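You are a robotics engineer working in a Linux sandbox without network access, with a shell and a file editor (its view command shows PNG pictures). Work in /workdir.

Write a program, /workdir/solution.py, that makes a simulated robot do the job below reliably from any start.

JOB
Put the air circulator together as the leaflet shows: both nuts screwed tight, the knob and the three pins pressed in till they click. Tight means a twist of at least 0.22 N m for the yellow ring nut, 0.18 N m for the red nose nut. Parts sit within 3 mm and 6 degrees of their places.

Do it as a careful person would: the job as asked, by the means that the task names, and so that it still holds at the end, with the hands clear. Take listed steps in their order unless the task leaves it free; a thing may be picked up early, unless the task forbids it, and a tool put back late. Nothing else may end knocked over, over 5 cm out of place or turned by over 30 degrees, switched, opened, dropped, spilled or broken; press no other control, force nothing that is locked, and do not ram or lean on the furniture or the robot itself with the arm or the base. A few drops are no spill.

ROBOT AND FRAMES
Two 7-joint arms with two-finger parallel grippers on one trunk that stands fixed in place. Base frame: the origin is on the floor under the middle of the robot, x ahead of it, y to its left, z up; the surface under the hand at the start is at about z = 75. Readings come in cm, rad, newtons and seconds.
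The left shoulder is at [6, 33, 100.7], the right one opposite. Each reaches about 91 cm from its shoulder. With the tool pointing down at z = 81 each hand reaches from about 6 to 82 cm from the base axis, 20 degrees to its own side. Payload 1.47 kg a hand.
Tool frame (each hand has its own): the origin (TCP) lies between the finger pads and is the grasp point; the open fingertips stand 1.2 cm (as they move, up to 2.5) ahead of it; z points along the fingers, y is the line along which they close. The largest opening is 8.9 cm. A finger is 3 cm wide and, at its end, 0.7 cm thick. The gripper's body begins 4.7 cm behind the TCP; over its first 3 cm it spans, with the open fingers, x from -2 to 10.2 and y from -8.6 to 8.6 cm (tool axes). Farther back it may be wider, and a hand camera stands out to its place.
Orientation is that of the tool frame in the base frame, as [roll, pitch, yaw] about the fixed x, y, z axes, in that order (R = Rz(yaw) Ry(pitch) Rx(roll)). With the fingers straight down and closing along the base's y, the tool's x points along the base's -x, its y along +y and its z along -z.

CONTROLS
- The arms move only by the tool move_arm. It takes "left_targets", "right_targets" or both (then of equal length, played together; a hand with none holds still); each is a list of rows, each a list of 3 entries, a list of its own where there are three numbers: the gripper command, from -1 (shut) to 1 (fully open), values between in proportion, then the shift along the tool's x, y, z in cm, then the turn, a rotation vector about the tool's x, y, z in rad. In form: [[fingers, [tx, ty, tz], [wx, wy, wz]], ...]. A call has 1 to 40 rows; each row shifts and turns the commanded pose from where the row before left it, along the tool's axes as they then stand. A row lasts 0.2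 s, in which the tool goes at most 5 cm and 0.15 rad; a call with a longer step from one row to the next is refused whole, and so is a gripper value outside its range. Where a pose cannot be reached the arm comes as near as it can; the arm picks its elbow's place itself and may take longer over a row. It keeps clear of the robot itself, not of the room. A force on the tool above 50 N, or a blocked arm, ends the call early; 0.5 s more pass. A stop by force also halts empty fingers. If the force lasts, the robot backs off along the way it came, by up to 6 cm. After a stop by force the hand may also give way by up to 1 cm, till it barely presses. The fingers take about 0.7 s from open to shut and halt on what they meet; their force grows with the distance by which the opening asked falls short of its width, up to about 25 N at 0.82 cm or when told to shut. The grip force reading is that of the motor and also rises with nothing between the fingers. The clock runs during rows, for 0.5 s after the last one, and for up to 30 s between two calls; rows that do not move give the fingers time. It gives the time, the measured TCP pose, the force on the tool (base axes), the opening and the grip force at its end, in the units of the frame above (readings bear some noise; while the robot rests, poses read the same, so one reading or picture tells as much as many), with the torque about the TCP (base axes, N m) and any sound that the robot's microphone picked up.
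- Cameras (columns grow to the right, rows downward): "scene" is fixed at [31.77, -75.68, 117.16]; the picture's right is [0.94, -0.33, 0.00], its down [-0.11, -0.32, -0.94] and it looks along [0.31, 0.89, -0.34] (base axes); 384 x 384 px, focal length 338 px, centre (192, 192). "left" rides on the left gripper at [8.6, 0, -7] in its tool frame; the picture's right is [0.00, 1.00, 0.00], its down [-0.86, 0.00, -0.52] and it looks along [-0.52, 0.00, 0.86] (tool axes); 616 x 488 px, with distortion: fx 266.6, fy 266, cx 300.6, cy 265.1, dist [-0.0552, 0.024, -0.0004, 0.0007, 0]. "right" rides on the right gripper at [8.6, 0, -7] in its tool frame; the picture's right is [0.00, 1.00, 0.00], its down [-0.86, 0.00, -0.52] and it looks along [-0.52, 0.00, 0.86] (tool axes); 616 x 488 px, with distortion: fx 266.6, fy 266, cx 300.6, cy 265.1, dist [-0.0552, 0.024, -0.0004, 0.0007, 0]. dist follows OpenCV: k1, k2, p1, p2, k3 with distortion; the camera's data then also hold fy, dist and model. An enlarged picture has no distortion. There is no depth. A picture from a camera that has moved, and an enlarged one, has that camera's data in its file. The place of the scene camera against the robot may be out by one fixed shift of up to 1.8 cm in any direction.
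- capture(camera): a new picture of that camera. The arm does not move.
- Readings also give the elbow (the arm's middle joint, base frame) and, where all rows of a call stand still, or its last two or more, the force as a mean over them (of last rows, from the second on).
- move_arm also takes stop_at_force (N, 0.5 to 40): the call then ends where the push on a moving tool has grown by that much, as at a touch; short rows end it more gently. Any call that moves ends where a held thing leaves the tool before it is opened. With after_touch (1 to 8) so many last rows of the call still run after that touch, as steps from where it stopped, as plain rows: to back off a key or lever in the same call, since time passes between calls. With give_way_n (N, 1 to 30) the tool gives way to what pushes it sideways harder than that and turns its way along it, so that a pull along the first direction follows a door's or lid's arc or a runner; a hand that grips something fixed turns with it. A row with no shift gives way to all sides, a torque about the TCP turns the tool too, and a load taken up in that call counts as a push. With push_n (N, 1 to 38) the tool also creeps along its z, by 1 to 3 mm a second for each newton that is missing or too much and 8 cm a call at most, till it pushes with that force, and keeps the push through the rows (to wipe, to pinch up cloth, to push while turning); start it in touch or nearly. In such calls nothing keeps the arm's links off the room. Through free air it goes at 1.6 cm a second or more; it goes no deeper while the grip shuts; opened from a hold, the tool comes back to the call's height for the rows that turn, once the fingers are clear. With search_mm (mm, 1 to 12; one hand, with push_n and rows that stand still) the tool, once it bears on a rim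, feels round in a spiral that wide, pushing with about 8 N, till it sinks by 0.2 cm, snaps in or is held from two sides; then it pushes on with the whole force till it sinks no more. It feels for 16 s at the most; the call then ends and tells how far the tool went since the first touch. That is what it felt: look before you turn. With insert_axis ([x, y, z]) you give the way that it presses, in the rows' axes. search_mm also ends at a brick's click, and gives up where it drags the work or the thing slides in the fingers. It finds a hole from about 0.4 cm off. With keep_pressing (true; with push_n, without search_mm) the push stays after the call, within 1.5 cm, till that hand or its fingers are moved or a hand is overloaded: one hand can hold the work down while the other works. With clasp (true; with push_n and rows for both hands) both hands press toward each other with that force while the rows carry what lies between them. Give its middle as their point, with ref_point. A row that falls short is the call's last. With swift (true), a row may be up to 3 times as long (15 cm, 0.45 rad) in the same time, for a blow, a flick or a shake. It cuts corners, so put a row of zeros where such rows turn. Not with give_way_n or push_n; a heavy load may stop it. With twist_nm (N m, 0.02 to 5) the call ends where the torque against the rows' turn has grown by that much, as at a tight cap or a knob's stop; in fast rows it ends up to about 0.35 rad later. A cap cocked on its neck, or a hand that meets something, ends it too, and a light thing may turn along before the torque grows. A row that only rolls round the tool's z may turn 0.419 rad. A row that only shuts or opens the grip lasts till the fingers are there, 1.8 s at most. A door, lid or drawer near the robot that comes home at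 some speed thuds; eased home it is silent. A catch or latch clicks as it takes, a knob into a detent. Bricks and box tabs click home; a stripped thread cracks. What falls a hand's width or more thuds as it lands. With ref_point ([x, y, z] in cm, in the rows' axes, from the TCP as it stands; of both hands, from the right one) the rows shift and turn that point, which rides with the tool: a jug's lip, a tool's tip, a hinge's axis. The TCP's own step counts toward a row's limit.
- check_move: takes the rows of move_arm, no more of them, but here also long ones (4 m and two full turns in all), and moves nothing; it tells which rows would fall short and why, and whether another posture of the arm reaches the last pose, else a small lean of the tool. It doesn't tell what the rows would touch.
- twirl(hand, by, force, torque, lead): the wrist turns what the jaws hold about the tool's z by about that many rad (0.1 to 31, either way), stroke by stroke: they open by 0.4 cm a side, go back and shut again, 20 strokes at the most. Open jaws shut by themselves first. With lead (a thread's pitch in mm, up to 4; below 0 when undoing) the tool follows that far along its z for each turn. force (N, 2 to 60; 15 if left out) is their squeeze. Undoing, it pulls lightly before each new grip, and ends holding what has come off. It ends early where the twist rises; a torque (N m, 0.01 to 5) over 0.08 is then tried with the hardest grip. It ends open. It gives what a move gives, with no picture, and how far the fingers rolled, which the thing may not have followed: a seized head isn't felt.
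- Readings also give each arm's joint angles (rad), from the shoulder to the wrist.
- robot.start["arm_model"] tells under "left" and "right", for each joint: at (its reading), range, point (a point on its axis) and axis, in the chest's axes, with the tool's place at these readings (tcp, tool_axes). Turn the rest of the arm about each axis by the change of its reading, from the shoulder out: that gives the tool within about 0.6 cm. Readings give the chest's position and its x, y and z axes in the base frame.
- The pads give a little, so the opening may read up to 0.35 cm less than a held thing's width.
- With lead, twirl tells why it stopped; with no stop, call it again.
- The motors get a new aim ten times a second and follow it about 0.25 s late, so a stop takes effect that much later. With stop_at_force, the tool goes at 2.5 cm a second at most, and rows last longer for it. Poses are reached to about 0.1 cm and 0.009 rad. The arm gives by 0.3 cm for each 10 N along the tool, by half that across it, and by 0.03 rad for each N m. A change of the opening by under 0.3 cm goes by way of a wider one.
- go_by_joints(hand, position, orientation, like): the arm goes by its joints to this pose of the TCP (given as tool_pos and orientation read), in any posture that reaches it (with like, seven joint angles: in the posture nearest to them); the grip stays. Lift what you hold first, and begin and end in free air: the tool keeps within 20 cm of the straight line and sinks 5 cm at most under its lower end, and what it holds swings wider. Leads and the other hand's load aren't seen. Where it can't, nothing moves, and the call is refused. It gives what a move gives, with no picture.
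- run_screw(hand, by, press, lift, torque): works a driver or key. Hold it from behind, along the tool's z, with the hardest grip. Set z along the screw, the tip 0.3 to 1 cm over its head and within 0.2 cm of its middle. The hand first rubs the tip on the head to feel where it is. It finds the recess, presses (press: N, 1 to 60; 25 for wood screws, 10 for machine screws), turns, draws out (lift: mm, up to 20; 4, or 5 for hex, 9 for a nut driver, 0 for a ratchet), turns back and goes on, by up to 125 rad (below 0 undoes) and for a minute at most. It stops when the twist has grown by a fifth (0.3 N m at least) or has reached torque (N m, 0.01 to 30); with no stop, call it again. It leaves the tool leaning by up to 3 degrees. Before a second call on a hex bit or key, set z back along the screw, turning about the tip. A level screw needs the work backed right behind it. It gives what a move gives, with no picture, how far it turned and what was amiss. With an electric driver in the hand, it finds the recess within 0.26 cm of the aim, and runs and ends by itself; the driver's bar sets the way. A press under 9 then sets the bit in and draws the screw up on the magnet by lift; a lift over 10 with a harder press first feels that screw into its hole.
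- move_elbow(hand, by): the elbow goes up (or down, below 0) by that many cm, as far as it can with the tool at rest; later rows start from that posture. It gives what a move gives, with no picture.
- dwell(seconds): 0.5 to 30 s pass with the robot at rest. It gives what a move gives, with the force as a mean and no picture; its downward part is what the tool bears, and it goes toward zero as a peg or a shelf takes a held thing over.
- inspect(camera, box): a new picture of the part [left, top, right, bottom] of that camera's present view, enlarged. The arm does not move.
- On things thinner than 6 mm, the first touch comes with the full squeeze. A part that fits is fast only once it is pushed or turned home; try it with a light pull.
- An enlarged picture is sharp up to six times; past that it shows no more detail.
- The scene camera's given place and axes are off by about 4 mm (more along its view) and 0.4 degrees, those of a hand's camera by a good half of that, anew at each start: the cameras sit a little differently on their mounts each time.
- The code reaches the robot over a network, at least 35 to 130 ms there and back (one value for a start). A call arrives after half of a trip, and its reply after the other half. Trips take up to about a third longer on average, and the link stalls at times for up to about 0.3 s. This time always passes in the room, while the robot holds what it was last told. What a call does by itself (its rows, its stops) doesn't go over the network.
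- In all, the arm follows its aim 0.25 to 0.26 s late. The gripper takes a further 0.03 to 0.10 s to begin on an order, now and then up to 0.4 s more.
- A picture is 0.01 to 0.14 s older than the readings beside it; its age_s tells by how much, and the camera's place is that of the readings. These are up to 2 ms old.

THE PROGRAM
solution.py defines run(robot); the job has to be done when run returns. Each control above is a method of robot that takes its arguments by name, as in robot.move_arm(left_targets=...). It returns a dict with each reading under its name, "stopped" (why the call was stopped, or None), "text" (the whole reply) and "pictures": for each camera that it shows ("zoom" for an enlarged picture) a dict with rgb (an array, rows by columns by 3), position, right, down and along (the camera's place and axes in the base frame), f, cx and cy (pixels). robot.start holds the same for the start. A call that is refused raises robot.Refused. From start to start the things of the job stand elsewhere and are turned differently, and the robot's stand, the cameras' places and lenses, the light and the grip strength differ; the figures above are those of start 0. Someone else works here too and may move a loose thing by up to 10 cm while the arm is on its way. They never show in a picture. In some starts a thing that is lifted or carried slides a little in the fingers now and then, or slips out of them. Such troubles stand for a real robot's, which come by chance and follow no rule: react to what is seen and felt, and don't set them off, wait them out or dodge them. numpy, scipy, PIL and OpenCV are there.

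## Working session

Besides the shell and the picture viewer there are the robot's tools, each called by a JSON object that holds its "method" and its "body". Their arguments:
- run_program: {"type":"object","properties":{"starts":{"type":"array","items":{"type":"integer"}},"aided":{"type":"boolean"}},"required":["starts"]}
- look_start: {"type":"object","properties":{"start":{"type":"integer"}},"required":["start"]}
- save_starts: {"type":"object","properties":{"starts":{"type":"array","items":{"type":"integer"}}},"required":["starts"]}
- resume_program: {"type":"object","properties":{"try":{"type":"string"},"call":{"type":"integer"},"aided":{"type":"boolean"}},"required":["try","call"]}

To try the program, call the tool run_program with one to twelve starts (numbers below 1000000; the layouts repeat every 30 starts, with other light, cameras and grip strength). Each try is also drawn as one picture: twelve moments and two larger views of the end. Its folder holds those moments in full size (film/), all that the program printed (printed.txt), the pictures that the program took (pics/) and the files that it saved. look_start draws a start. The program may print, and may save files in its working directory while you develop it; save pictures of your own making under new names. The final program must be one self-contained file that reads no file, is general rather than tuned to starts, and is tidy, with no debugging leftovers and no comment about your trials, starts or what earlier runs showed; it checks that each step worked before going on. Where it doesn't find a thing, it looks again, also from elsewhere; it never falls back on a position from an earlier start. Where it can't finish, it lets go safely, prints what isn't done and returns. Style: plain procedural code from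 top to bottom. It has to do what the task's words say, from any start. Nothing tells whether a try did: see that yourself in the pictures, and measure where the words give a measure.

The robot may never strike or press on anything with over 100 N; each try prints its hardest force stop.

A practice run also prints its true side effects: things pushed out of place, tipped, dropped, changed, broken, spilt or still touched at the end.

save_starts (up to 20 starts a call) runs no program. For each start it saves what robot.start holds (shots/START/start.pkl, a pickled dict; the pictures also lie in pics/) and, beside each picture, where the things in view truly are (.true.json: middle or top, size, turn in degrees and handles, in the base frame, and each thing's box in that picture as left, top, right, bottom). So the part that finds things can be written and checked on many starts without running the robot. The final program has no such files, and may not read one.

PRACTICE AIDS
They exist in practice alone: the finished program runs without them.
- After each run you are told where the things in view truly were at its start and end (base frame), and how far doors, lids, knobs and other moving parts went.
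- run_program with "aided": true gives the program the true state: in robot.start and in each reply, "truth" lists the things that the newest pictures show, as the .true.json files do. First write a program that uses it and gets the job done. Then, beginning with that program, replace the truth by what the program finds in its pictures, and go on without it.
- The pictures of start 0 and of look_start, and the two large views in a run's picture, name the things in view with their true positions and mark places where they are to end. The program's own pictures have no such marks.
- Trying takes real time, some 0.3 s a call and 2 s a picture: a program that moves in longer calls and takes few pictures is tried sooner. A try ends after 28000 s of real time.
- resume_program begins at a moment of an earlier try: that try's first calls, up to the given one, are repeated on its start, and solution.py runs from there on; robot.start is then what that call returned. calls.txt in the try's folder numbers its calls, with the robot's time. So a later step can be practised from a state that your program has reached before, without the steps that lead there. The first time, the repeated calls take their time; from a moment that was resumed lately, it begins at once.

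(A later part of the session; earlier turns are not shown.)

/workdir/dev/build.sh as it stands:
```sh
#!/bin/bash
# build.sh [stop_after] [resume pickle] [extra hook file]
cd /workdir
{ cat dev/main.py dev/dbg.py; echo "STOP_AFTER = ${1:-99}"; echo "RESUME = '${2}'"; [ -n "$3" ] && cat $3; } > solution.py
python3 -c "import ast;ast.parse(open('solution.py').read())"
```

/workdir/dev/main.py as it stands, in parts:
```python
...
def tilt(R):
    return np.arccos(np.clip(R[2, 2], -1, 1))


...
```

```bash
cd /workdir; sed -n 900,1370p dev/main.py
```

```text
    spread = [0.6, 0.6, 0.6, 0.15, 0.15, 0]
    pose, score = best_fit(name, [middle], [UPRIGHT], views, spread, 1.4)
    if score < 0.55 or tilt(pose[1]) > 0.1:
        rotations, middles = [UPRIGHT, *yawed(SPINS[::4]) @ turn([0, 0.4, 0])], [middle]
        if name in SMALL:
            rotations += [*yawed(SPINS[::2]) @ turn([0, np.pi / 2, 0])]
            spots = locate(name, views, middle[2] - world['level'] + np.arange(-2.5, 2, 0.4))
            middles += sorted(spots, key=lambda spot: norm(spot - middle))[:1]
        pose, score = best_fit(name, middles, rotations, views, spread, 1.4)
    return right_way_round(name, pose, views) if name in SMALL else pose, score


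def measure_part(name, middle):
    """The pose of the part whose middle is about here, or None."""
    size = PARTS[name]['size']
    views, = look_from_two_sides(middle, 19 + 0.9 * size, (middle, max(size, 1.5) + 2))
    pose, score = (fit_guard if name in GUARDS else fit_round_part)(name, middle, views)
    return levelled(name, pose) if score > 0.45 else None


def places_on_board(name, near, attempt, stations):
    """Where to look for the middle of a part. Of several pins, one on the side of the given point comes first."""
    places = chart_parts(survey(stations))[name]
    likely = [point for point, score in places[:len(world['to do'])] if score > 0.55 * places[0][1]]
    likely = sorted(likely, key=lambda point: span(nearest_hand(near), point)) if name == 'pin' else likely[:1]
    likely = likely[attempt // 4:] + likely[:attempt // 4] + [point for point, _ in places[len(likely):]][:1]
    middles, world['put down'] = world['put down'], []
    return middles + [point + MODELS[name]['middle'] * UP for point in likely]


def places_on_fan(name):
    """Where to look for the middle of a small part that has fallen on the fan or close beside it."""
    if name not in SMALL:
        return []
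    taken = [carry(world['base'], pose[0]) for other, pose in world['fitted'] if other == name]
    points = locate(name, view_fan(True)[0], np.arange(0.7, 17 if world['fitted'] else 5, 0.6))
    return [point for point in points if norm((point - world['base'][0])[:2]) < 17
            and all(norm(point - 2 * UP - other) > 1.5 for other in taken)][:3]


def places_to_look(name, near, attempt):
    """Yields the places seen from where the hands rest, and only if those don't do, the ones seen from more sides."""
    for stations in ([], SURVEY + SECOND_SURVEY):
        yield from places_on_board(name, near, attempt, stations)
        yield from places_on_fan(name)


def find_part(name, near, attempt):
    """The pose of a loose part of this kind, or None."""
    for middle in places_to_look(name, near, attempt):
        pose = measure_part(name, middle)
        if pose:
            world['loose'] = [(other, p) for other, p in world['loose']
                              if other != name or name == 'pin' and norm((p - middle)[:2]) > 1.5]
            return pose
    return None


def seat_of(name, ear):
    """The pose in which the part is let go; a nut is then screwed further down."""
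    height = PARTS[name]['seat']
    rear, front = fitted('rear guard'), fitted('front guard')
    if name == 'pin':
        lower = carry(rear, EARS[ear])
        upper = min(carry(front, EARS), key=lambda hole: norm(hole - lower))
        between = upper if fitted('pin') else (upper + lower) / 2
        return np.r_[between[:2], upper[2] + height], UPRIGHT
    if name == 'front guard':
        return rear[0] + height * UP, yawed(heading(rear[1]))
    return carry(world['base'], height * UP + STEM * (name == 'knob')), world['base'][1]


def free_spot(name):
    """A clear place on the board, if possible within easy reach of both hands."""
    points = np.insert(GRID, 2, 0, axis=2)
    room = np.min([distance for distance, top in obstacles(points) if top > world['level'] + 0.1], 0)
    room = np.minimum(room, distance_from(1 - world['mat']) + 0.3 * PARTS[name]['size'] + 2) - PARTS[name]['size']
    far = np.maximum(span('left', points), span('right', points))
    score = np.minimum(room, 8) - 5 * np.maximum(3 - room, 0) - 0.25 * np.maximum(far - 60, 0)
    return np.r_[GRID[np.unravel_index(score.argmax(), score.shape)], world['level']], UPRIGHT


# ---------------------------------------------------------------- choosing a grip

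def grip_at(corner, lean, width):
    """The tool pose that has the lowest corner of the fingertips at this point."""
    R = leaning(0, lean)
    return np.array(corner, float) - R @ [np.copysign(1.5, -lean - 1e-9), 0, fingertip(width)], R


def spun(grips, costs):
    """The grips and their costs at each spin about the axis of the part."""
    return compose((ZERO, yawed(SPINS)[:, None]), grips), np.tile(costs, (len(SPINS), 1))


def fitting_grips(name):
    """Tool poses in the frame of the part that suit its seat, with a cost for each."""
    part = PARTS[name]
    grips, costs = [], []
    for lean in np.radians([0, 15, 22, 30, 38, 46, 55, -15, -25, -35, -45]):
        sin, cos = abs(np.sin(lean)), np.cos(lean)
        for floor in part['floors']:
            for inset in (0.35, 0.6, 1, 1.5, 1.8, 2.4):
                low = max(floor + inset * sin / cos, part['band'][0])
                high = min(part['band'][1], floor + (3 - inset * cos) / (sin + 1e-9))
                rise = (low + high) / 2 - floor
                across, deep = inset * cos + rise * sin, rise * cos - inset * sin
                if high - low > 0.6:
                    for rim in {-part.get('rim', 0), part.get('rim', 0)}:
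                        grips.append(grip_at((np.copysign(inset, -lean - 1e-9), rim, floor), lean, part['width']))
                        costs.append(0.7 / (high - low) + 0.3 / min(across, 3 - across, deep)
                                     + 0.15 * abs(across - 1.5) + 0.4 * (lean < 0))
    grips, costs = spun([np.array(column) for column in zip(*grips)], costs)
    if 'rim' in part:
        between_ears = np.cos(3 * np.arctan2(grips[0][..., 1], grips[0][..., 0])) < -0.95
        costs[~between_ears] = np.inf
    return grips, costs


def carrying_grips(name):
    """Tool poses from all round a small part, good enough to carry it and turn it over, with a cost for each."""
    part = PARTS[name]
    lean, across, deep = np.reshape(np.meshgrid(range(5, 360, 10), np.linspace(-1, 1, 5), [0.3, 0.55, 0.8]), (3, -1))
    R = leaning(0, np.radians(lean))
    p = carry((np.mean(part['band']) * UP, R), np.c_[across, 0 * deep, deep - fingertip(part['width'])])
    return spun((p, R), 0.6 / deep + 0.6 / (1.5 - abs(across)))


def grip_cost(hand, poses, width, lift):
    lean = np.arccos(np.clip(-poses[1][..., 2, 2], -1, 1))
    return awkwardness(hand, poses, gripper(width), lift) + 0.6 * lean + 12 * np.maximum(lean - 0.7, 0) ** 2


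def plan_move(name, pose, goals, grips, costs):
    """The hand, the grip and the goal that best take the part from its pose to one of the goals, or None.

    A goal may be spun about its axis, that of a guard by thirds. Grips already tried at this place make way for others.
    """
    part = PARTS[name]
    turns = np.arange(0, len(SPINS), len(SPINS) // 3 if name in GUARDS else 1)
    starts = compose(pose, grips)
    for place, side in world['tried']:
        if norm(place - pose[0]) < 2:
            costs = costs + 1.5 * (starts[1][..., 1] @ side) ** 10 + 0.3 * world['chance'].random(costs.shape)
    best, plan = np.inf, None
    for hand in SIDES:
        take = costs + grip_cost(hand, starts, part['width'] + 1.8, 4)
        for goal in goals if np.isfinite(take.min()) else []:
            put = grip_cost(hand, compose(goal, grips), part['width'] + 0.9, part['hover'])
            put = np.array([np.roll(put, -k, 0) for k in turns])
            total = take + put.min(0) + 4 * tilt(goal[1])
            k = np.unravel_index(total.argmin(), total.shape)
            if total[k] < best:
                turned = goal[0], goal[1] @ yawed(SPINS[turns[put.argmin(0)[k]]])
                best, plan = total[k], (hand, (grips[0][k], grips[1][k]), turned)
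    if plan:
        world['tried'].append((pose[0], compose(pose, plan[1])[1][:, 1]))
    return plan


# ---------------------------------------------------------------- handling a part

def load_of(name, held):
    size = PARTS[name]['size']
    return [(*carry(held, size * UP), size)]


def measure_in_hand(hand, name, held):
    """The pose of the part in the tool frame, in case it slid, or None if it isn't seen there."""
    pose = compose(tool(hand), held)
    size = PARTS[name]['size']
    view = close_view(hand, carry(pose, MODELS[name]['middle'] * UP), 3 if name == 'impeller' else size + 1.4)
    side = pose[1].T @ tool(hand)[1][:, 1]
    square = yawed(np.arctan2(-side[0], side[1]) * (name not in GUARDS))
    spread = [0.25, 0.25, 0.25, 0.06, 0.06, 0.03] if name in GUARDS else [0.2, 0.03, 0.2, 0.015, 0.05, 0]
    for wide in (1, 3):
        (p, R), score = fit(name, (pose[0], pose[1] @ square), [view], wide * np.array(spread), 0.6 * wide)
        if score > 0.4:
            R, sight = R @ square.T, unit(p - view['eye'])
            if name not in GUARDS and norm(p - pose[0]) < 0.4 and norm(rotvec(R @ pose[1].T)) < 0.07:
                # It hasn't slid, so the grip tells its distance and tilt better than one picture does.
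                p, R = p - 0.7 * sight * ((p - pose[0]) @ sight), turn(rotvec(R @ pose[1].T) / 2) @ pose[1]
            return compose(inverse(tool(hand)), (p, R))
    return None


def sight_collar(hand, held):
    """The pose of the rear guard in the tool frame, measured against the collar of the shaft that its hub surrounds."""
    view = close_view(hand, carry(world['base'], MODELS['collar']['middle'] * UP), 4.5)
    (seen, _), collar_score = fit('collar', world['base'], [view], [0.2, 0.2, 0, 0, 0, 0], 0.5)
    view['eye'] = view['eye'] + world['base'][0] - seen
    pose = compose(tool(hand), held)
    (p, _), score = fit('rear guard', pose, [view], [0.2, 0.2, 0.12, 0.01, 0.01, 0], 0.5)
    return compose(inverse(tool(hand)), (p, pose[1])) if min(score, collar_score) > 0.35 else held


def pick_up(hand, name, pose, grip):
    """Takes the part and lifts it a little; gives its pose in the tool frame, or None with the hand empty and clear."""
    part = PARTS[name]
    p, R = compose(pose, grip)
    away = 3.5 * unit(UP - R[2, 1] * R[:, 1])
    make_way(hand)
    set_fingers(hand, part['width'] + 1.8)
    if not travel(hand, (p + away, R)):
        return None
    view = close_view(hand, carry(pose, MODELS[name]['middle'] * UP), 3 if name == 'impeller' else part['size'] + 1.4)
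    seen, score = fit(name, pose, [view], [*0.15 - 0.13 * pose[1][2] ** 2, 0.003, 0.003, 0.005 * (name in GUARDS)], 0.5)
    if score < 0.35:
        return None
    pose = np.r_[seen[0][:2], pose[0][2]], pose[1]
    goal = compose(pose, grip)
    if settle(hand, (goal[0] + away, R), within=0.15):
        settle(hand, goal, within=0.1)
    if norm(tool(hand)[0] - goal[0]) < 0.4:
        work_fingers(hand, 0)
        if holds(hand, part['width']):
            held = inverse(grip)[0] + [1, 0, 1] * (carry(inverse(tool(hand)), pose[0]) - inverse(grip)[0]), grip[1].T
            if feel(hand, 1.5 * UP, 9) and holds(hand, part['width']):
                return held
    let_go(hand, part['width'] + 1.8, away)
    return None


def let_go(hand, width, away):
    work_fingers(hand, width)
    feel(hand, away, 12)


def press(hand, force, search):
    down = (-tool(hand)[1].T @ UP).tolist()
    options = dict(search_mm=search) if search else {}
    play(hand, [(ZERO, ZERO)] * 5, push_n=force, insert_axis=down, **options)


def bring_over(hand, name, held, seat, hover):
    """Carries the part to that height over the seat and measures it there; gives its pose in the hand, or None."""
    if not travel(hand, compose(raised(seat, hover), inverse(held)), load_of(name, held)):
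        return None
    return measure_in_hand(hand, name, held) if holds(hand, PARTS[name]['width']) else None


def height_over(hand, held, seat):
    return carry(tool(hand), held[0])[2] - seat[0][2]


def insert(hand, name, held, seat):
    """Fits the held part to its seat by touch. Tells whether it went home; if not, it is lifted clear again."""
    part = PARTS[name]
    for attempt in range(3):
        held = bring_over(hand, name, held, seat, part['hover'])
        if not held:
            return False
        heard = world['clicks']
        entry = seat[0] + np.r_[world['chance'].normal(size=2) * 0.06 * attempt, part['entry'] + 0.35], seat[1]
        free = settle(hand, compose(entry, inverse(held)), held[0])
        if free and name == 'rear guard':
            held = sight_collar(hand, held)
            free = settle(hand, compose(entry, inverse(held)), held[0])
        touched = not (free and feel(hand, -(height_over(hand, held, seat) + 0.7) * UP, 3))
        for search in part['searches'] if touched else ():
            left, clicked = height_over(hand, held, seat), world['clicks'] > heard
            if left < part['entry'] + 0.3 and (left > 0.25 or 'snaps' in part and not clicked):
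                press(hand, part['push'], 0 if clicked else search)
        left, caught = height_over(hand, held, seat), world['clicks'] > heard or 'snaps' not in part
        if touched and caught and holds(hand, part['width']) and left < part['slack']:
            return True
        feel(hand, (part['hover'] - left) * UP, 12)
    return False


def set_down(hand, name, held, spot):
    """Leaves the held part on the board in this pose, turned as suits the arm; if it lies, best top to the robot."""
    part = PARTS[name]
    turned = yawed(SPINS) @ spot[1]
    cost = grip_cost(hand, compose((spot[0], turned), inverse(held)), part['width'] + 0.9, 4) + turned[:, 0, 2]
    spot = spot[0], turned[cost.argmin()] if np.isfinite(cost.min()) else compose(tool(hand), held)[1]
    if holds(hand, part['width']):
        held = bring_over(hand, name, held, spot, 3) or held
    if holds(hand, part['width']):
        settle(hand, compose(raised(spot, 0.6), inverse(held)), held[0], within=0.2)
        feel(hand, -(height_over(hand, held, spot) + 1.5) * UP, 2)
        world['put down'] = [carry(compose(tool(hand), held), MODELS[name]['middle'] * UP)]
    let_go(hand, part['width'] + 1.8, 4 * UP)


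def move_aside(name, pose):
    """Puts a part on a clear spot, where either hand can take it, as nearly upright as one grip allows."""
    part = PARTS[name]
    goals = [free_spot(name)]
    for lean in SMALL[name][1] if name in SMALL else ():
        height = part['size'] * np.sin(lean) + max(-part['height'] * np.cos(lean), 0) + 0.4
        goals += [(goals[0][0] + height * UP, yawed(azimuth) @ turn([0, lean, 0])) for azimuth in SPINS[::4]]
    plan = plan_move(name, pose, goals, *(carrying_grips if name in SMALL else fitting_grips)(name))
    if plan:
        hand, grip, goal = plan
        held = pick_up(hand, name, pose, grip)
        if held:
            set_down(hand, name, held, goal)


def tighten(name, seat):
    """Screws the nut down if it is seen to sit on its thread; tells whether it reached its twist."""
    part = PARTS[name]
    hand = nearest_hand(seat[0])
    grip = (part['floors'][0] + 0.1 + fingertip(part['width'])) * UP
    R = leaning(bearing(hand, seat[0]), 0)
    make_way(hand)
    set_fingers(hand, part['width'] + 1.8)
    if not travel(hand, (seat[0] + grip + 3 * UP, R)):
        return False
    view = close_view(hand, seat[0] + UP, part['size'] + 1.4)
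    (p, upright), score = fit(name, seat, [view], [0.08, 0.08, 0.3, 0.05, 0.05, 0], 0.9)
    if score < 0.35 or tilt(upright) > 0.12 or p[2] > seat[0][2] + 0.4:
        return False
    p, tight = np.r_[(p + seat[0])[:2] / 2, min(p[2], seat[0][2])] + grip, False
    if settle(hand, (p, R)):
        for _ in range(6):
            why = call('twirl', hand=hand, by=31, force=15, lead=1.25, torque=part['twist'])['stopped'] or ''
            set_fingers(hand, float(reading(hand, 'grip_width')))
            (_, _, z), R = tool(hand)
            tight = 'torque asked for' in why
            if tight or 'nothing' in why or z < seat[0][2] + grip[2] - part['thread'] - 0.4:
                break
            settle(hand, (np.r_[p[:2], z], leaning(heading(R), 0)), within=0.08)
    let_go(hand, part['width'] + 2.2, 2.5 * UP)
    return tight


def draw_fan_nearer():
    """Pulls the base by its tongue as far as a hand needs to stand upright over the shaft."""
    base = world['base']
    hand = nearest_hand(base[0])
    shifts = np.outer(np.arange(0, 4.3, 0.1), -base[1][:, 0])
    shift = shifts[np.argmin(abs(span(hand, base[0] + shifts) - UPRIGHT_REACH + 0.3))]
    if span(hand, base[0]) < UPRIGHT_REACH + 0.3:
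        return True
    for name, point in list(world['loose']):
        if any(np.hypot(x - point[0], y - point[1]) < outer + PARTS[name]['size'] + 0.7 and name in SMALL
               for x, y, _, outer, _ in fan_tubes((base[0] + shift, base[1]))):
            pose = measure_part(name, point + MODELS[name]['middle'] * UP)
            if pose:
                world['loose'] = [thing for thing in world['loose'] if thing[1] is not point]
                move_aside(name, pose)
                chart_parts(survey([]))
    leans = np.radians([0, 15, 25, 35])
    grips = [compose(base, compose((STEM, yawed(spin)), grip_at((-1.5 * np.cos(lean) ** 4, 0, 0.4), lean, 6.4)))
             for spin in (0, np.pi) for lean in leans]
    p, R = (np.array(column) for column in zip(*grips))
    cost = awkwardness(hand, (p, R), gripper(8.9), 4) + np.tile(leans, 2)
    goal = grips[cost.argmin()]
    make_way(hand)
    set_fingers(hand, 8.9)
    if np.isfinite(cost.min()) and travel(hand, raised(goal, 3.5)):
        if settle(hand, goal, within=0.15):
            work_fingers(hand, 0)
            if holds(hand, 6.45):
                glide(hand, [(goal[0] + shift + 0.5 * unit(shift), goal[1])], step=0.4)
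                moved = tool(hand)[0] - goal[0]
                world['base'] = base[0] + moved * [1, 1, 0], base[1]
        let_go(hand, 8.9, 4 * UP)
    return look_at_fan() is not None


# ---------------------------------------------------------------- the job

def inspect_seat(name, ear, firm):
    """Gives the pose of the part on its seat, or None if it isn't there, and whether it sits. If so, it is noted."""
    part = PARTS[name]
    ball = seat_of(name, ear)[0] + MODELS[name]['middle'] * UP, min(part['size'], 2.3) + 2
    views = view_fan(False) if name in GUARDS else look_at_fan(ball)
    if not views:
        return None, False
    seat = raised(seat_of(name, ear), -part.get('thread', 0))
    if name in GUARDS:
        (p, R), score = fit_guard(name, ball[0], views[-1])
    else:
        (p, R), score = fit(name, seat, views[-1], [0.15, 0.15, 0.5, 0.08, 0.08, 0], 1.2)
    if score < (0.35 if firm else 0.52):
        if name in GUARDS:
            look_at_fan()
        return None, False
    sits = (firm and -0.5 < p[2] - seat[0][2] < (0.5 if 'snaps' in part else 0.33) and norm((p - seat[0])[:2]) < 0.5
            and tilt(R) < (0.025 if name in GUARDS else 0.12)
            and abs(heading(seat[1].T @ R)) < (0.025 if name == 'front guard' else 0.06))
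    if sits:
        if name == 'rear guard':
            world['base'] = np.r_[p[:2], world['level']], world['base'][1]
        world['fitted'].append((name, compose(inverse(world['base']), (np.r_[p[:2], seat[0][2]], yawed(heading(R))))))
    return (p, R), sits


def take_to_seat(name, ear, pose):
    """Takes the part from this pose to its seat; tells whether it went home, or None if it was never on its way."""
    part = PARTS[name]
    plan = (name == 'pin' or tilt(pose[1]) < 0.6) and plan_move(name, pose, [seat_of(name, ear)], *fitting_grips(name))
    if not plan:
        move_aside(name, pose)
        return None
    hand, grip, seat = plan
    held = pick_up(hand, name, pose, grip)
    if not held:
        return None
    home = insert(hand, name, held, seat)
    if home:
        let_go(hand, part['width'] + 0.9, part['hover'] * UP)
    else:
        set_down(hand, name, held, free_spot(name))
    return home


def fit_part(name, ear):
    """One step of the leaflet; tells whether the part is seen to sit."""
    nut = 'twist' in PARTS[name]
    pose, home, threaded = None, False, False
    world['tried'], world['put down'], world['clicks'] = [], [], 0
    for attempt in range(ATTEMPTS):
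        seat = seat_of(name, ear)
        if not threaded:
            pose = pose or find_part(name, seat[0], attempt)
            outcome = pose and take_to_seat(name, ear, pose)
            if outcome is None and pose and not home:
                pose = None
                continue
            home = home if outcome is None else outcome
        world['loose'].append((name, seat[0]))
        firm = (home or threaded) and tighten(name, seat) if nut else home or world['clicks'] > 0
        pose, sits = inspect_seat(name, ear, firm)
        world['loose'] = [thing for thing in world['loose'] if thing[1] is not seat[0]]
        if sits:
            return True
        threaded = nut and pose is not None and tilt(pose[1]) < 0.12 and pose[0][2] < seat[0][2] + 0.3
    return False


def get_bearings():
    """Rests both arms, calibrates their cameras and finds the board and the base; tells whether that worked."""
    for hand in SIDES:
        take_rest_posture(hand)
    views = survey(SURVEY)
    for hand in SIDES:
        calibrate(hand, [view for view in views if view['hand'] == hand])
    for again in (False, True):
        views += survey(SECOND_SURVEY) if again else []
        base = chart_room(views) and chart_base(views)
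        if base:
            world['base'] = base
            chart_parts(views)
            return look_at_fan() is not None
    return False


def run(robot):
    start = robot.start
    world.clear()
    world.update({
        'robot': robot, 'readings': start, 'chance': np.random.default_rng(0),
        'shoulders': {hand: np.add(start['chest position'], start['arm_model'][hand]['point'][0]) for hand in SIDES},
        'fingers': dict.fromkeys(SIDES, 1.), 'mount error': dict.fromkeys(SIDES, (ZERO, UPRIGHT)), 'cameras': {},
        'green': {}, 'level': 75 + BOARD_THICKNESS, 'clicks': 0, 'tried': [], 'put down': [], 'loose': [], 'fitted': [],
        'to do': list(STEPS)})
    ready = get_bearings()
    while ready and world['to do'] and fit_part(*world['to do'][0]):
        name, _ = world['to do'].pop(0)
        if name == 'knob':
            ready = draw_fan_nearer()
    if 'base' in world:
        park(*SIDES)
    if world['to do']:
        print('Not fitted:', ', '.join(name for name, _ in world['to do']))
    else:
        print('The air circulator is assembled.')
```

```bash
cd /workdir; cat dev/dbg.py; cat dev/hook_flip.py; cat dev/hook_flip2.py; ls runs | tail -30; cat dev/sm
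```

```text
# ======== development hooks ========
import os, pickle, time, sys
np.set_printoptions(precision=2, suppress=True, linewidth=200)
_D = dict(n=0, calls=0, truth={}, best=0)
_KEY = {'speed knob':'knob','nose':'nose nut','ring nut':'ring nut','push pin':'pin','impeller':'impeller','rear':'rear guard','black front':'front guard','circulator base':'base'}
def _log(*a, loud=False):
    t = ' '.join(str(x) for x in a)
    with open('log.txt', 'a') as f: f.write('%4d %6.1f ' % (_D['calls'], world['readings']['t']) + t + '\n')
    if loud: print(t)
def _true(t):
    k = [v for n, v in _KEY.items() if n in t['name']]
    if not k or 'foot_top_z' not in t: return None
    k = k[0]; a = np.radians(t['yaw'] + 90); off = {'rear guard':1.1,'front guard':1.1,'impeller':.45,'base':-2.4}.get(k, 0)
    return k, np.array([t['centre'][0]-off*np.cos(a), t['centre'][1]-off*np.sin(a), t['foot_top_z'][0]]), t['yaw']+90, t['tilt']
def _why(t):
    t = t.split('; the commanded pose')[0].replace('the force on the tool changed by as much as was asked', 'TOUCH').replace('stopped in row ', 'STOP').replace(' (left hand)', '').replace(' (right hand)', '')
    return t[:200]
_call = call
def call(control, **k):
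    r = _call(control, **k); _D['calls'] += 1
    if 'text' not in r: _log('REFUSED', control, r['stopped'], loud=True)
    if r.get('truth'): _D['truth'] = [x for x in map(_true, r['truth']) if x]
    if 'left_tool_pos' in r and control not in ('capture', 'inspect'):
        h = k.get('hand') or ('left' if 'left_targets' in k else 'right')
        extra = [l[:200].replace(' hand out of reach, approached as far as the arm can', ' SHORT').replace('tool went since the first touch', 'went') for l in r['text'].split('\n') if not l.startswith(('left_','right_','chest','t:','left joints','right joints','stopped','stops so far'))]
        opts = {a: b for a, b in k.items() if a in ('stop_at_force','push_n','search_mm','torque')}
        _log('    ', control[:5], h[0], len(k.get(h+'_targets', [])), ' '.join('%s=%s' % (a[:4], b) for a, b in opts.items()), np.array(r[h+'_tool_pos']), 'F', np.array(r[h+'_ft_force']), 'w', r[h+'_grip_width'], 'J' + ','.join('%.1f' % j for j in r[h+'_joint angles']), _why(r['stopped'] or ''), *extra)
    return r
def _pack(v):
    return dict({k: v[k] for k in ('eye','axes','lens','tool','hand') if k in v}, png=cv2.imencode('.png', v['rgb'])[1], hidden=cv2.imencode('.png', v['hidden'])[1])
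def _record(kind, name, start, views, spread, reach, res):
    if name == 'fingers': _log('fingers', res[0][0], round(res[1], 2)); return
    if 'foot' in name and res[1] < .3: return
    (p, R), sc = res; _D['n'] += 1; who = sys._getframe(2).f_code.co_name
    tr = [t for t in _D['truth'] if t[0] == ('base' if name == 'collar' else name)]
    tr = min(tr, key=lambda t: norm(t[1]-p)) if tr else None
    mid = p + PARTS[name]['height']/2*R[:,2]*[1,1,0] if name in PARTS else p
    _log('  fit#%d' % _D['n'], who, name, 'score %.2f' % sc, p, 'moved', p-start[0], 'tilt %.1f' % np.degrees(tilt(R)), 'yaw %.1f' % np.degrees(heading(R)),
         ('| err %s yaw %.0f tilt %.0f' % (mid-tr[1], tr[2], tr[3])) if tr else '')
    os.makedirs('fits', exist_ok=True)
    pickle.dump(dict(who=who, name=name, start=start, views=[_pack(v) for v in views], spread=spread, reach=reach, result=res, truth=tr), open('fits/%03d.pkl' % _D['n'], 'wb'))
_fit, _best = fit, best_fit
def fit(name, pose, views, spread, reach):
    res = _fit(name, pose, views, spread, reach)
    if not _D['best']: _record('fit', name, pose, views, spread, reach, res)
    return res
def best_fit(name, middles, rotations, views, spread, reach):
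    _D['best'] = 1; res = _best(name, middles, rotations, views, spread, reach); _D['best'] = 0
    _record('best', name, (middles[0] - MODELS[name]['middle']*UP, UPRIGHT), views, spread, reach, res); return res
def _short(x):
    if isinstance(x, tuple) and len(x) == 2 and isinstance(x[0], np.ndarray): return str(x[0])
    if isinstance(x, tuple): return '(' + ', '.join(_short(y) for y in x) + ')'
    if isinstance(x, (list, dict)): return '..'
    return str(x)
def _trace(fn, loud=False):
    f = globals()[fn]
    def g(*a):
        _log('>', fn, *[_short(x) for x in a]); r = f(*a); _log('<', fn, _short(r)); return r
    globals()[fn] = g
for _f in ('pick_up','insert','set_down','move_aside','tighten','draw_fan_nearer','inspect_seat','find_part','look_at_fan'): _trace(_f)
_chart = chart_parts
def chart_parts(views):
    r = _chart(views); _log('  chart', ' '.join(k[:3] + ':' + ','.join('%.0f/%.0f=%.2f' % (p[0], p[1], s) for p, s in v) for k, v in r.items())); return r
_plan = plan_move
def plan_move(name, pose, goals, grips, costs):
    r = _plan(name, pose, goals, grips, costs); _D['plans'] = _D.get('plans', 0) + 1
    if r:
        h, g, s = r; a, b = compose(pose, g), compose(s, g); lean = np.arctan2(g[1][2,0], -g[1][2,2])
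        _D['plan'] = '%s%+.0f' % (h[0].upper(), np.degrees(lean))
        _log('  plan', name, _D['plan'], 'grip', g[0], 'roll %.1f>%.1f stretch %.0f>%.0f' % (swing_and_roll(h,a)[1], swing_and_roll(h,b)[1], stretch(h,a), stretch(h,b)), 'lean %.0f>%.0f goal tilt %.0f' % (np.degrees(tilt(-a[1])), np.degrees(tilt(-b[1])), np.degrees(tilt(s[1]))) if len(goals) > 1 or tilt(pose[1]) > .1 else '')
    else: _log('  plan', name, 'NONE')
    return r
_fit_part = fit_part
def fit_part(name, ear):
    if len(STEPS) - len(world['to do']) >= STOP_AFTER: return False
    pickle.dump({k: v for k, v in world.items() if k not in ('robot','readings')}, open('world_%d.pkl' % _D['calls'], 'wb'))
    _D['plans'] = 0; _log('=====', name, ear); r = _fit_part(name, ear)
    _log('=====', name[:5], 'ok' if r else 'FAILED', _D.get('plan'), 'x%d' % _D['plans'] if _D['plans'] != 1 else '', loud=not r or _D['plans'] != 1); return r
_bearings = get_bearings
def get_bearings():
    if not RESUME: return _bearings()
    world.update(pickle.load(open(RESUME, 'rb'))); _D['calls'] = int(RESUME.split('_')[-1][:-4]); return True

def _turn_to(name, pose, lean):
    part = PARTS[name]; world['tried'] = []
    spot = free_spot(name)[0] + (part['size'] * np.sin(lean) + max(-part['height'] * np.cos(lean), 0) + 0.4) * UP
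    goals = [(spot, yawed(a) @ turn([0, lean, 0])) for a in SPINS[::4]]
    plan = plan_move(name, pose, goals, *carrying_grips(name))
    if not plan: return None
    hand, grip, goal = plan
    held = pick_up(hand, name, pose, grip)
    if held: set_down(hand, name, held, goal)
    return goal[0]
def run(robot, _run=run):
    global STOP_AFTER
    STOP_AFTER = 0
    _run(robot)
    for name in ('nose nut', 'ring nut', 'knob'):
        for lean in (np.pi / 2, np.pi - 0.45):
            pose = find_part(name, world['base'][0], 0)
            if pose: _turn_to(name, pose, lean)
        pose = find_part(name, world['base'][0], 0)
    pose = find_part('pin', world['base'][0], 0)
    if pose: _turn_to('pin', pose, 1.1)
    park(*SIDES); chart_parts(survey([]))
    pickle.dump({k: v for k, v in world.items() if k not in ('robot','readings')}, open('world_%d.pkl' % _D['calls'], 'wb'))
    print('calls', _D['calls'])

exec(open('/workdir/dev/hook_flip.py').read().split('def run(')[0])
_gb = get_bearings
def get_bearings():
    _gb(); world['put down'] = [np.array([48.2, -11.4, 78.3])]
    pose = find_part('ring nut', world['base'][0], 0)
    if pose: _turn_to('ring nut', pose, np.pi - 0.45)
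    return True
021_start1
021_start12
021_start16
021_start6
022_start11
022_start14
022_start18
022_start2
022_start3
022_start4
022_start8
022_start9
023_start9
024_start40
025_start40
026_start10
026_start14
026_start15
026_start17
026_start19
026_start5
026_start9
027_start10
027_start14
027_start30
027_start31
027_start32
027_start33
027_start34
027_start36
#!/bin/bash
# sm run: only what is unusual
W=260 /workdir/dev/lg $1 | python3 -c "
import sys,re
for l in sys.stdin:
    l=re.sub(r'moved \[[^]]*\] |J[-0-9.,]+ | yaw -?[0-9]+ tilt',' ',l.rstrip()); keep=False
    m=re.search(r'fit#.* score ([0-9.]+)',l)
    if m:
        e=re.search(r'err \[([^]]*)\]',l); e=[abs(float(x)) for x in e[1].split()] if e else [0]
        keep=float(m[1])<.5 or max(e)>.27
    elif re.search(r'=====.*(FAILED| x[0-9])|SHORT|heard: (pop|thud|cra)|< (insert|tighten) False|< pick_up None|set_down|move_aside|NONE|False\)|twirl.*(hard|nothing)|force|blocked|left the tool|gave up|plan.*[LR][-+][1-9]|stop=(5|9|12).*STOP|sear=',l): keep=True
    if keep: print(re.sub(' +',' ',l).replace('it sank and bears again, or is held from two sides','SANK')[:${W:-200}])
"
```

```bash
cd /workdir; diff dev/main_027.py dev/main.py; grep -h "measure_part\|fit_round_part pin\|< find_part" runs/027_start3*/log.txt | grep -A1 "fit_round_part pin" | cut -c1-200 | head -40
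```

```text
88a89
> ATTEMPTS = 14
211c212
<     'pin': dict(middle=1.85, lines=[circle(0.7, 2.57, 20)],
---
>     'pin': dict(middle=1.85, lines=[circle(0.7, 2.57, 20)], under=[circle(0.17, 0, 24)],
215c216
< MODELS.update({name + ' mouth': dict(middle=0, lines=[], under=MODELS[name].get('under', [])) for name in SMALL})
---
> MODELS.update({name + ' foot': dict(middle=0, lines=[], under=MODELS[name]['under']) for name in SMALL})
864,869c865,878
<     """Stands a pose squarely on the board or the table where it is that close; else spins it so its y is level."""
<     p, R = pose
<     for level in (world['level'], world['level'] - BOARD_THICKNESS):
<         if abs(p[2] - level) < 0.45 and tilt(R) < 0.1:
<             return np.r_[p[:2], level], yawed(heading(R))
<     return pose if name in GUARDS else (p, yawed(np.arctan2(R[1, 2], R[0, 2])) @ turn([0, tilt(R), 0]))
---
>     """Sets a pose squarely on the board or the table, standing or lying, where it is that close.
> 
>     A round part is also spun about its axis so that its y is level.
>     """
>     part = PARTS[name]
>     band = np.mean(part['band'])
>     middle, R = carry(pose, band * UP), pose[1]
>     azimuth = heading(R) if name in GUARDS else np.arctan2(R[1, 2], R[0, 2])
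>     for lean, height in ((0, band), (np.pi / 2, part['width'] / 2), (np.pi, part['height'] - band)):
>         for level in (world['level'], world['level'] - BOARD_THICKNESS):
>             if abs(middle[2] - height - level) < 0.45 and abs(tilt(R) - lean) < 0.11:
>                 R = yawed(azimuth) @ turn([0, lean, 0])
>                 return np.r_[middle[:2], level + height] - band * R[:, 2], R
>     return pose if name in GUARDS else (pose[0], yawed(azimuth) @ turn([0, tilt(R), 0]))
873c882
<     """The pose, turned end for end if the mouth of the part's bore shows at the other end."""
---
>     """The pose, turned end for end if the marks of the part's foot (a bore or a tip) show at the other end."""
875c884
<     own, other = (fit(name + ' mouth', end, views, [0.15, 0.15, 0.15, 0.03, 0.03, 0], 0.4)[1] for end in (pose, turned))
---
>     own, other = (fit(name + ' foot', end, views, [0.15, 0.15, 0.15, 0.03, 0.03, 0], 0.4)[1] for end in (pose, turned))
1268c1277
<     if score < (0.35 if firm else 0.5):
---
>     if score < (0.35 if firm else 0.52):
1272c1281
<     sits = (firm and -0.6 < p[2] - seat[0][2] < (0.5 if 'snaps' in part else 0.33) and norm((p - seat[0])[:2]) < 0.5
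---
>     sits = (firm and -0.5 < p[2] - seat[0][2] < (0.5 if 'snaps' in part else 0.33) and norm((p - seat[0])[:2]) < 0.5
1283c1292
<     """Takes the part from this pose to its seat and lets it go there; tells whether it was ever on its way."""
---
>     """Takes the part from this pose to its seat; tells whether it went home, or None if it was never on its way."""
1288c1297
<         return False
---
>         return None
1292,1293c1301,1303
<         return False
<     if insert(hand, name, held, seat):
---
>         return None
>     home = insert(hand, name, held, seat)
>     if home:
1297c1307
<     return True
---
>     return home
1303c1313
<     pose, brought, threaded = None, False, False
---
>     pose, home, threaded = None, False, False
1305c1315
<     for attempt in range(12):
---
>     for attempt in range(ATTEMPTS):
1307,1318c1317,1330
<         pose = pose or find_part(name, seat[0], attempt)
<         if pose and not threaded:
<             brought |= take_to_seat(name, ear, pose)
<         pose = None
<         if brought:
<             world['loose'].append((name, seat[0]))
<             firm = tighten(name, seat) if nut else world['clicks'] > 0 or 'snaps' not in PARTS[name]
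<             pose, sits = inspect_seat(name, ear, firm)
<             world['loose'] = [thing for thing in world['loose'] if thing[1] is not seat[0]]
<             if sits:
<                 return True
<             threaded = nut and pose is not None and tilt(pose[1]) < 0.12 and pose[0][2] < seat[0][2] + 0.3
---
>         if not threaded:
>             pose = pose or find_part(name, seat[0], attempt)
>             outcome = pose and take_to_seat(name, ear, pose)
>             if outcome is None and pose and not home:
>                 pose = None
>                 continue
>             home = home if outcome is None else outcome
>         world['loose'].append((name, seat[0]))
>         firm = (home or threaded) and tighten(name, seat) if nut else home or world['clicks'] > 0
>         pose, sits = inspect_seat(name, ear, firm)
>         world['loose'] = [thing for thing in world['loose'] if thing[1] is not seat[0]]
>         if sits:
>             return True
>         threaded = nut and pose is not None and tilt(pose[1]) < 0.12 and pose[0][2] < seat[0][2] + 0.3
 226  807.8   fit#43 fit_round_part pin score 0.77 [48.9  -4.97 76.12] moved [ 0.04 -0.46  0.22] tilt 1.4 yaw -0.0 | err [ 0.1  -0.14  0.22] yaw 254 tilt 0
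 226  807.8 < find_part [48.9  -4.97 75.9 ]
 261  877.9   fit#48 fit_round_part pin score 0.73 [ 57.52 -21.84  76.05] moved [-0.08 -0.31  0.15] tilt 2.5 yaw -0.0 | err [ 0.05 -0.1   0.15] yaw -52 tilt 0
 261  877.9 < find_part [ 57.52 -21.84  75.9 ]
 292  938.5   fit#53 fit_round_part pin score 0.76 [ 59.19 -30.86  76.06] moved [-0.11 -0.33  0.16] tilt 1.9 yaw -0.0 | err [ 0.01 -0.13  0.16] yaw -37 tilt 0
 292  938.5 < find_part [ 59.19 -30.86  75.9 ]
--
 323  962.1   fit#63 fit_round_part pin score 0.88 [50.01 -4.85 76.16] moved [-0.15  0.23  0.26] tilt 0.2 yaw -0.0 | err [0.01 0.15 0.26] yaw 169 tilt 0
 323  962.1 < find_part [50.01 -4.85 75.9 ]
 354 1020.6   fit#68 fit_round_part pin score 0.86 [49.09 -9.32 76.35] moved [-0.1   0.05  0.45] tilt 0.4 yaw 0.0 | err [ 0.08 -0.02  0.45] yaw 36 tilt 0
 354 1020.6 < find_part [49.09 -9.32 76.35]
 392 1086.6   fit#74 fit_round_part pin score 0.79 [63.   -8.03 75.97] moved [-0.25 -0.08  0.07] tilt 1.4 yaw -0.0 | err [ 0.02 -0.11  0.07] yaw -47 tilt 0
 392 1086.6 < find_part [63.   -8.03 75.9 ]
--
 239  836.5   fit#44 fit_round_part pin score 0.86 [51.5  11.21 76.22] moved [-0.1   0.36  0.32] tilt 0.4 yaw 0.0 | err [0.1  0.1  0.32] yaw -26 tilt 0
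 239  836.5 < find_part [51.5  11.21 75.9 ]
 265  891.8   fit#49 fit_round_part pin score 0.86 [51.9   1.39 76.25] moved [-0.1   0.35  0.35] tilt 0.2 yaw 0.0 | err [0.1  0.09 0.35] yaw 101 tilt 0
 265  891.8 < find_part [51.9   1.39 75.9 ]
 292  948.8   fit#54 fit_round_part pin score 0.82 [ 59.99 -30.89  76.08] moved [-0.32  0.2   0.18] tilt 1.4 yaw -0.0 | err [-0.08  0.03  0.18] yaw 127 tilt 0
 292  948.8 < find_part [ 59.99 -30.89  75.9 ]
--
 308 1011.5   fit#62 fit_round_part pin score 0.86 [ 61.25 -15.    76.02] moved [-0.16  0.07  0.12] tilt 0.2 yaw -0.0 | err [0.04 0.09 0.12] yaw 105 tilt 0
 308 1011.5 < find_part [ 61.25 -15.    75.9 ]
 338 1083.3   fit#67 fit_round_part pin score 0.84 [ 51.34 -34.89  76.1 ] moved [-0.24 -0.11  0.2 ] tilt 0.7 yaw -0.0 | err [ 0.04 -0.17  0.2 ] yaw -38 tilt 0
 338 1083.3 < find_part [ 51.34 -34.89  75.9 ]
 370 1156.8   fit#72 fit_round_part pin score 0.90 [ 61.61 -41.37  76.11] moved [-0.25  0.03  0.21] tilt 0.5 yaw 0.0 | err [ 0.01 -0.16  0.21] yaw -66 tilt 0
 370 1156.8 < find_part [ 61.61 -41.37  75.9 ]
 394 1214.1   fit#76 fit_round_part pin score 0.32 [ 61.47 -18.67  75.04] moved [ 0.45 -0.18 -0.86] tilt 2.3 yaw 0.0 | err [ 0.13  0.6  -0.66] yaw 269 tilt 90
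 394 1214.1   fit#77 fit_round_part pin score 0.70 [ 61.3  -20.56  76.71] moved [ 0.29 -2.07  0.81] tilt 91.5 yaw -64.1 | err [0.03 0.04 1.01] yaw 269 tilt 90
 394 1214.1 < find_part [ 61.3  -20.56  76.71]
 423 1300.6   fit#82 fit_round_part pin score 0.41 [ 50.1  -10.58  74.9 ] moved [ 0.32 -0.11  0.21] tilt 4.5 yaw 0.2 | err [-0.55  0.21 -0.9 ] yaw -15 tilt 90
 423 1300.6   fit#83 fit_round_part pin score 0.70 [ 51.82 -11.04  76.97] moved [ 2.05 -0.56  2.29] tilt 87.7 yaw 148.0 | err [-0.03 -0.    1.17] yaw -15 tilt 90
 423 1300.6 < find_part [ 51.82 -11.04  76.97]
 446 1371.3   fit#87 fit_round_part pin score 0.13 [53.84 -8.92 75.69] moved [-0.25  0.45 -0.21] tilt 11.5 yaw 0.3 | err [-0.12  1.23  0.09] yaw -28 tilt 90
 446 1371.3   fit#88 fit_round_part pin score 0.64 [52.78 -9.78 76.66] moved [-1.31 -0.41  0.76] tilt 90.3 yaw 152.4 | err [ 0.02 -0.    1.06] yaw -28 tilt 90
 446 1371.3 < find_part [52.78 -9.78 76.66]
 474 1448.4   fit#93 fit_round_part pin score 0.39 [ 49.65 -11.83  74.83] moved [-0.14 -0.1  -0.09] tilt 7.3 yaw 0.1 | err [-0.57 -0.16 -0.77] yaw 195 tilt 90
 474 1448.4   fit#94 fit_round_part pin score 0.71 [ 51.42 -11.04  76.74] moved [1.62 0.69 1.82] tilt 85.2 yaw -178.5 | err [-0.04  0.14  1.14] yaw 195 tilt 90
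 474 1448.4 < find_part [ 51.42 -11.04  76.74]
--
```

```bash
cd /workdir; python3 - <<'E'
s=open('dev/main.py').read()
s=s.replace("if abs(middle[2] - height - level) < 0.45 and abs(tilt(R) - lean) < 0.11:","if -0.35 < middle[2] - height - level < 0.55 and abs(tilt(R) - lean) < 0.11:")
open('dev/main.py','w').write(s)
E
ls runs/027_start14 runs/027_start10; grep -n "=====" runs/027_start14/log.txt | cut -c1-100; W=180 dev/lg 027_start14 289 330 | cut -c1-220
```

```text
runs/027_start10:
calls.txt
film.png
fits
log.txt
printed.txt
solution.py
world_123.pkl
world_177.pkl
world_18.pkl
world_219.pkl
world_245.pkl
world_281.pkl
world_337.pkl
world_50.pkl
world_81.pkl

runs/027_start14:
calls.txt
film.png
fits
log.txt
printed.txt
solution.py
world_125.pkl
world_154.pkl
world_18.pkl
world_194.pkl
world_225.pkl
world_256.pkl
world_289.pkl
world_50.pkl
world_88.pkl
17:  18   37.4 ===== knob 0
57:  50   98.7 ===== knob ok R+0 
60:  50   98.7 ===== rear guard 0
110:  88  165.0 ===== rear  ok L+0 
111:  88  165.0 ===== ring nut 0
159: 125  404.8 ===== ring  ok L+0 
160: 125  404.8 ===== impeller 0
197: 154  456.3 ===== impel ok L+0 
198: 154  456.3 ===== nose nut 0
248: 194  673.1 ===== nose  ok L+0 
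249: 194  673.1 ===== front guard 0
291: 225  741.2 ===== front ok R+22 
292: 225  741.2 ===== pin 0
331: 256  813.4 ===== pin ok L+0 
332: 256  813.4 ===== pin 1
373: 289  878.7 ===== pin ok L+38 
374: 289  878.7 ===== pin 2
1070: 876 2328.6 ===== pin FAILED L+0 x12
 289 878.7 fit#51 track_fan front guard score 0.65 [66.01 11.03 89.08] moved [-0.03 0.1 -0.02] tilt 0.1 yaw -1.0 | err [0.01 0.11 -0.02] yaw -1 tilt 0
 289 878.7 < look_at_fan ..
 289 878.7 fit#52 inspect_seat pin score 0.76 [76.08 10.91 88.7] moved [0.01 0.06 0.02] tilt 1.1 yaw -0.0 | err [-0.1 0.1 0.1] yaw -22 tilt 1
 289 878.7 < inspect_seat ([76.08 10.91 88.7], True)
 289 878.7 ===== pin ok L+38 
 289 878.7 ===== pin 2
 289 878.7 > find_part pin [60.81 2.41 88.68] 0
 290 883.2 move_ l 14 [35.79 42.02 107.86] F [0.1 -0.2 0.4] w 8.87 J-2.6,1.5,2.3,2.6,-0.5,1.1,-0.5 
 291 888.6 go_by l 0 [36.05 41.99 107.97] F [-0.6 -0.4 -0.2] w 8.87 J-0.1,-1.0,-0.5,2.7,0.3,1.0,-1.1 
 293 888.6 chart pin:55/-30=0.90,55/-31=0.19
 294 893.6 move_ r 14 [48.47 -35.6 85.68] F [0.7 -0.4 0.] w 8.88 J1.0,-0.2,-1.3,2.6,1.1,0.5,-2.1 
 296 897.9 move_ r 18 [53.63 -29.36 89.22] F [0.6 -0.4 -0.5] w 8.88 J0.8,0.1,-0.7,2.1,0.1,0.9,0.2 
 297 897.9 fit#53 fit_round_part pin score 0.76 [54.63 -29.8 76.06] moved [0.05 -0.27 0.16] tilt 2.5 yaw -0.0 | err [0.08 -0.12 0.16] yaw 233 tilt 0
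 297 897.9 < find_part [54.63 -29.8 75.9]
 297 897.9 plan pin R+0 grip [-0.9 0. 4.12] roll -0.1>0.5 stretch 40>59 
 297 897.9 > pick_up right pin [54.63 -29.8 75.9] [-0.9 0. 4.12]
 298 901.5 move_ r 5 [53.75 -29.87 83.5] F [0.4 0. -0.1] w 3.42 J0.7,0.3,-0.6,2.2,0.2,0.8,-0.1 
 299 901.5 fit#54 pick_up pin score 0.77 [54.59 -29.78 75.93] moved [-0.04 0.02 0.03] tilt 0.1 yaw -0.0 | err [0.09 -0.08 0.03] yaw 233 tilt 0
 300 903.8 move_ r 7 stop=5 [53.75 -29.84 79.97] F [-0.1 -0.6 -0.2] w 3.42 J0.6,0.3,-0.6,2.2,0.3,0.7,-0.1 
 301 904.9 move_ r 1 [53.79 -29.75 80.06] F [0.6 -0.8 -0.3] w 1.58 J0.6,0.3,-0.6,2.2,0.3,0.7,-0.1 
 302 906.3 move_ r 4 stop=9 [53.73 -29.67 81.51] F [0. 0.1 0.5] w 1.58 J0.7,0.3,-0.6,2.2,0.3,0.7,-0.1 
 302 906.3 < pick_up [0.8 0. 4.16]
 302 906.3 > insert right pin [0.8 0. 4.16] [60.81 2.41 88.68]
 303 910.0 move_ r 15 [60.32 1.46 97.65] F [0. 0.4 -1.2] w 0.0 J0.8,0.7,-0.3,1.1,0.2,1.4,-0.6 STOP15: the held thing left the tool heard: thud
 303 910.0 < insert False
 303 910.0 > set_down right pin [0.8 0. 4.16] [50.75 -6.75 75.9]
 304 911.7 move_ r 1 [60.29 1.48 97.68] F [-0.5 -0.2 -0.4] w 3.4 J0.8,0.7,-0.3,1.1,0.2,1.4,-0.6 
 305 914.5 move_ r 11 stop=12 [60.33 1.45 101.67] F [0.4 -0.5 -0.3] w 3.4 J0.8,0.7,-0.3,1.0,0.2,1.5,-0.6 
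 305 914.5 < set_down None
 305 914.5 > inspect_seat pin 2 False
 305 914.5 > look_at_fan [60.81 2.41 90.53]
 306 918.9 move_ r 19 [35.98 -41.92 108.08] F [-0.1 -0.5 0.3] w 3.4 J0.3,-1.3,-0.7,2.7,-0.2,1.0,-0.8 
 307 920.1 move_ r 1 [36. -41.92 108.09] F [0.5 -0.3 -0.5] w 8.89 J0.3,-1.3,-0.7,2.7,-0.2,1.0,-0.8 
 308 924.0 move_ l 16 [65.1 11.58 103.64] F [0.1 0.6 0.] w 8.87 J0.3,0.4,0.1,1.3,0.0,1.2,-0.3 
 311 926.4 move_ l 8 [58.28 16.82 100.45] F [-0.6 -0.5 -0.6] w 8.87 J0.3,-0.1,0.0,2.3,0.8,0.3,-1.0 
 313 926.4 fit#55 track_fan front guard score 0.65 [66.04 11.03 89.07] moved [0.04 -0.01 -0.03] tilt 0.1 yaw -1.1 | err [0.04 0.11 -0.03] yaw -1 tilt 0
 313 926.4 < look_at_fan ..
 313 926.4 fit#56 inspect_seat pin score 0.26 [60.64 2.33 87.76] moved [-0.2 -0.08 -0.92] tilt 2.6 yaw -0.0 | err [-1.22 6.88 11.86] yaw 176 tilt 180
 313 926.4 < inspect_seat (None, False)
 313 926.4 > find_part pin [60.84 2.42 88.68] 1
 314 931.7 move_ l 14 [35.93 41.98 108.16] F [-0.2 -0.3 -0.4] w 8.87 J-0.2,-1.0,-0.4,2.6,0.4,1.1,-1.2 
 316 931.7 chart pin:62/-4=0.63,61/-3=0.25
 317 938.0 move_ r 18 [53.96 -8.22 85.51] F [0.4 -0.7 -0.5] w 8.89 J1.0,0.3,-0.7,2.5,-0.6,-0.4,0.6 
 319 941.0 move_ r 10 [59.72 -6.12 89.13] F [0.6 -0.1 0.5] w 8.89 J-0.2,0.5,0.8,1.8,-0.4,0.9,0.0 
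 320 941.0 fit#57 fit_round_part pin score 0.56 [61.88 -4.61 74.83] moved [0.1 -0.22 -1.07] tilt 4.0 yaw -0.0 | err [0.03 -0.04 -1.07] yaw 176 tilt 180
 320 941.0 < find_part [61.88 -4.61 75.]
 320 941.0 plan pin L+0 grip [0.81 -0.81 4.12] roll -0.2>-1.6 stretch 61>58 
 320 941.0 > pick_up left pin [61.88 -4.61 75.] [0.81 -0.81 4.12]
 321 947.1 move_ r 19 [35.87 -41.87 107.8] F [0.1 0.1 1.1] w 8.89 J-0.6,-0.9,-0.1,2.6,0.7,1.2,-1.5 
 322 948.5 go_by r 0 [36.06 -41.95 108.] F [0.3 0.6 0.5] w 8.89 J-0.1,-1.0,-0.5,2.7,0.3,1.0,-1.1 
 323 954.8 move_ l 25 [62.62 -5.3 82.45] F [1.1 -0.1 0.] w 3.36 J0.4,0.9,0.3,1.1,-0.3,1.2,-0.1 
 324 954.8 fit#58 pick_up pin score 0.66 [61.93 -4.36 75.01] moved [0.05 0.25 0.01] tilt 0.0 yaw -0.0 | err [0.03 0.14 -0.89] yaw 176 tilt 180
 325 955.8 move_ l 1 stop=5 [62.73 -5.24 82.65] F [0. 0.8 1.1] w 3.36 J0.4,0.9,0.3,1.1,-0.3,1.2,-0.1 
 326 958.0 move_ l 8 stop=5 [62.79 -5.06 79.07] F [-0.2 0.2 0.] w 3.36 J0.4,1.0,0.3,1.1,-0.3,1.1,-0.1 
 327 958.8 move_ l 1 stop=5 [62.73 -5.14 79.2] F [-1.5 0.3 0.7] w 3.36 J0.4,1.0,0.3,1.1,-0.3,1.1,-0.1 
 328 959.7 move_ l 1 [62.73 -5.16 79.22] F [-0.8 1. -0.5] w 1.59 J0.4,1.0,0.3,1.1,-0.3,1.1,-0.1 
 329 961.3 move_ l 4 stop=9 [62.73 -5.27 80.67] F [-0.2 -0.2 -0.6] w 1.59 J0.4,1.0,0.3,1.1,-0.3,1.1,-0.1 
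 329 961.3 < pick_up [-1.13 0. 4.22]
 329 961.3 > insert left pin [-1.13 0. 4.22] [60.84 2.42 88.68]
 330 965.8 move_ l 16 [60.45 1.37 96.04] F [-0.1 0.2 -0.6] w 1.59 J0.1,0.7,0.6,1.3,-0.4,1.3,-1.4 
```

```bash
cd /workdir; dev/build.sh 99 /workdir/runs/027_start14/world_289.pkl
```

```text
(no output)
```

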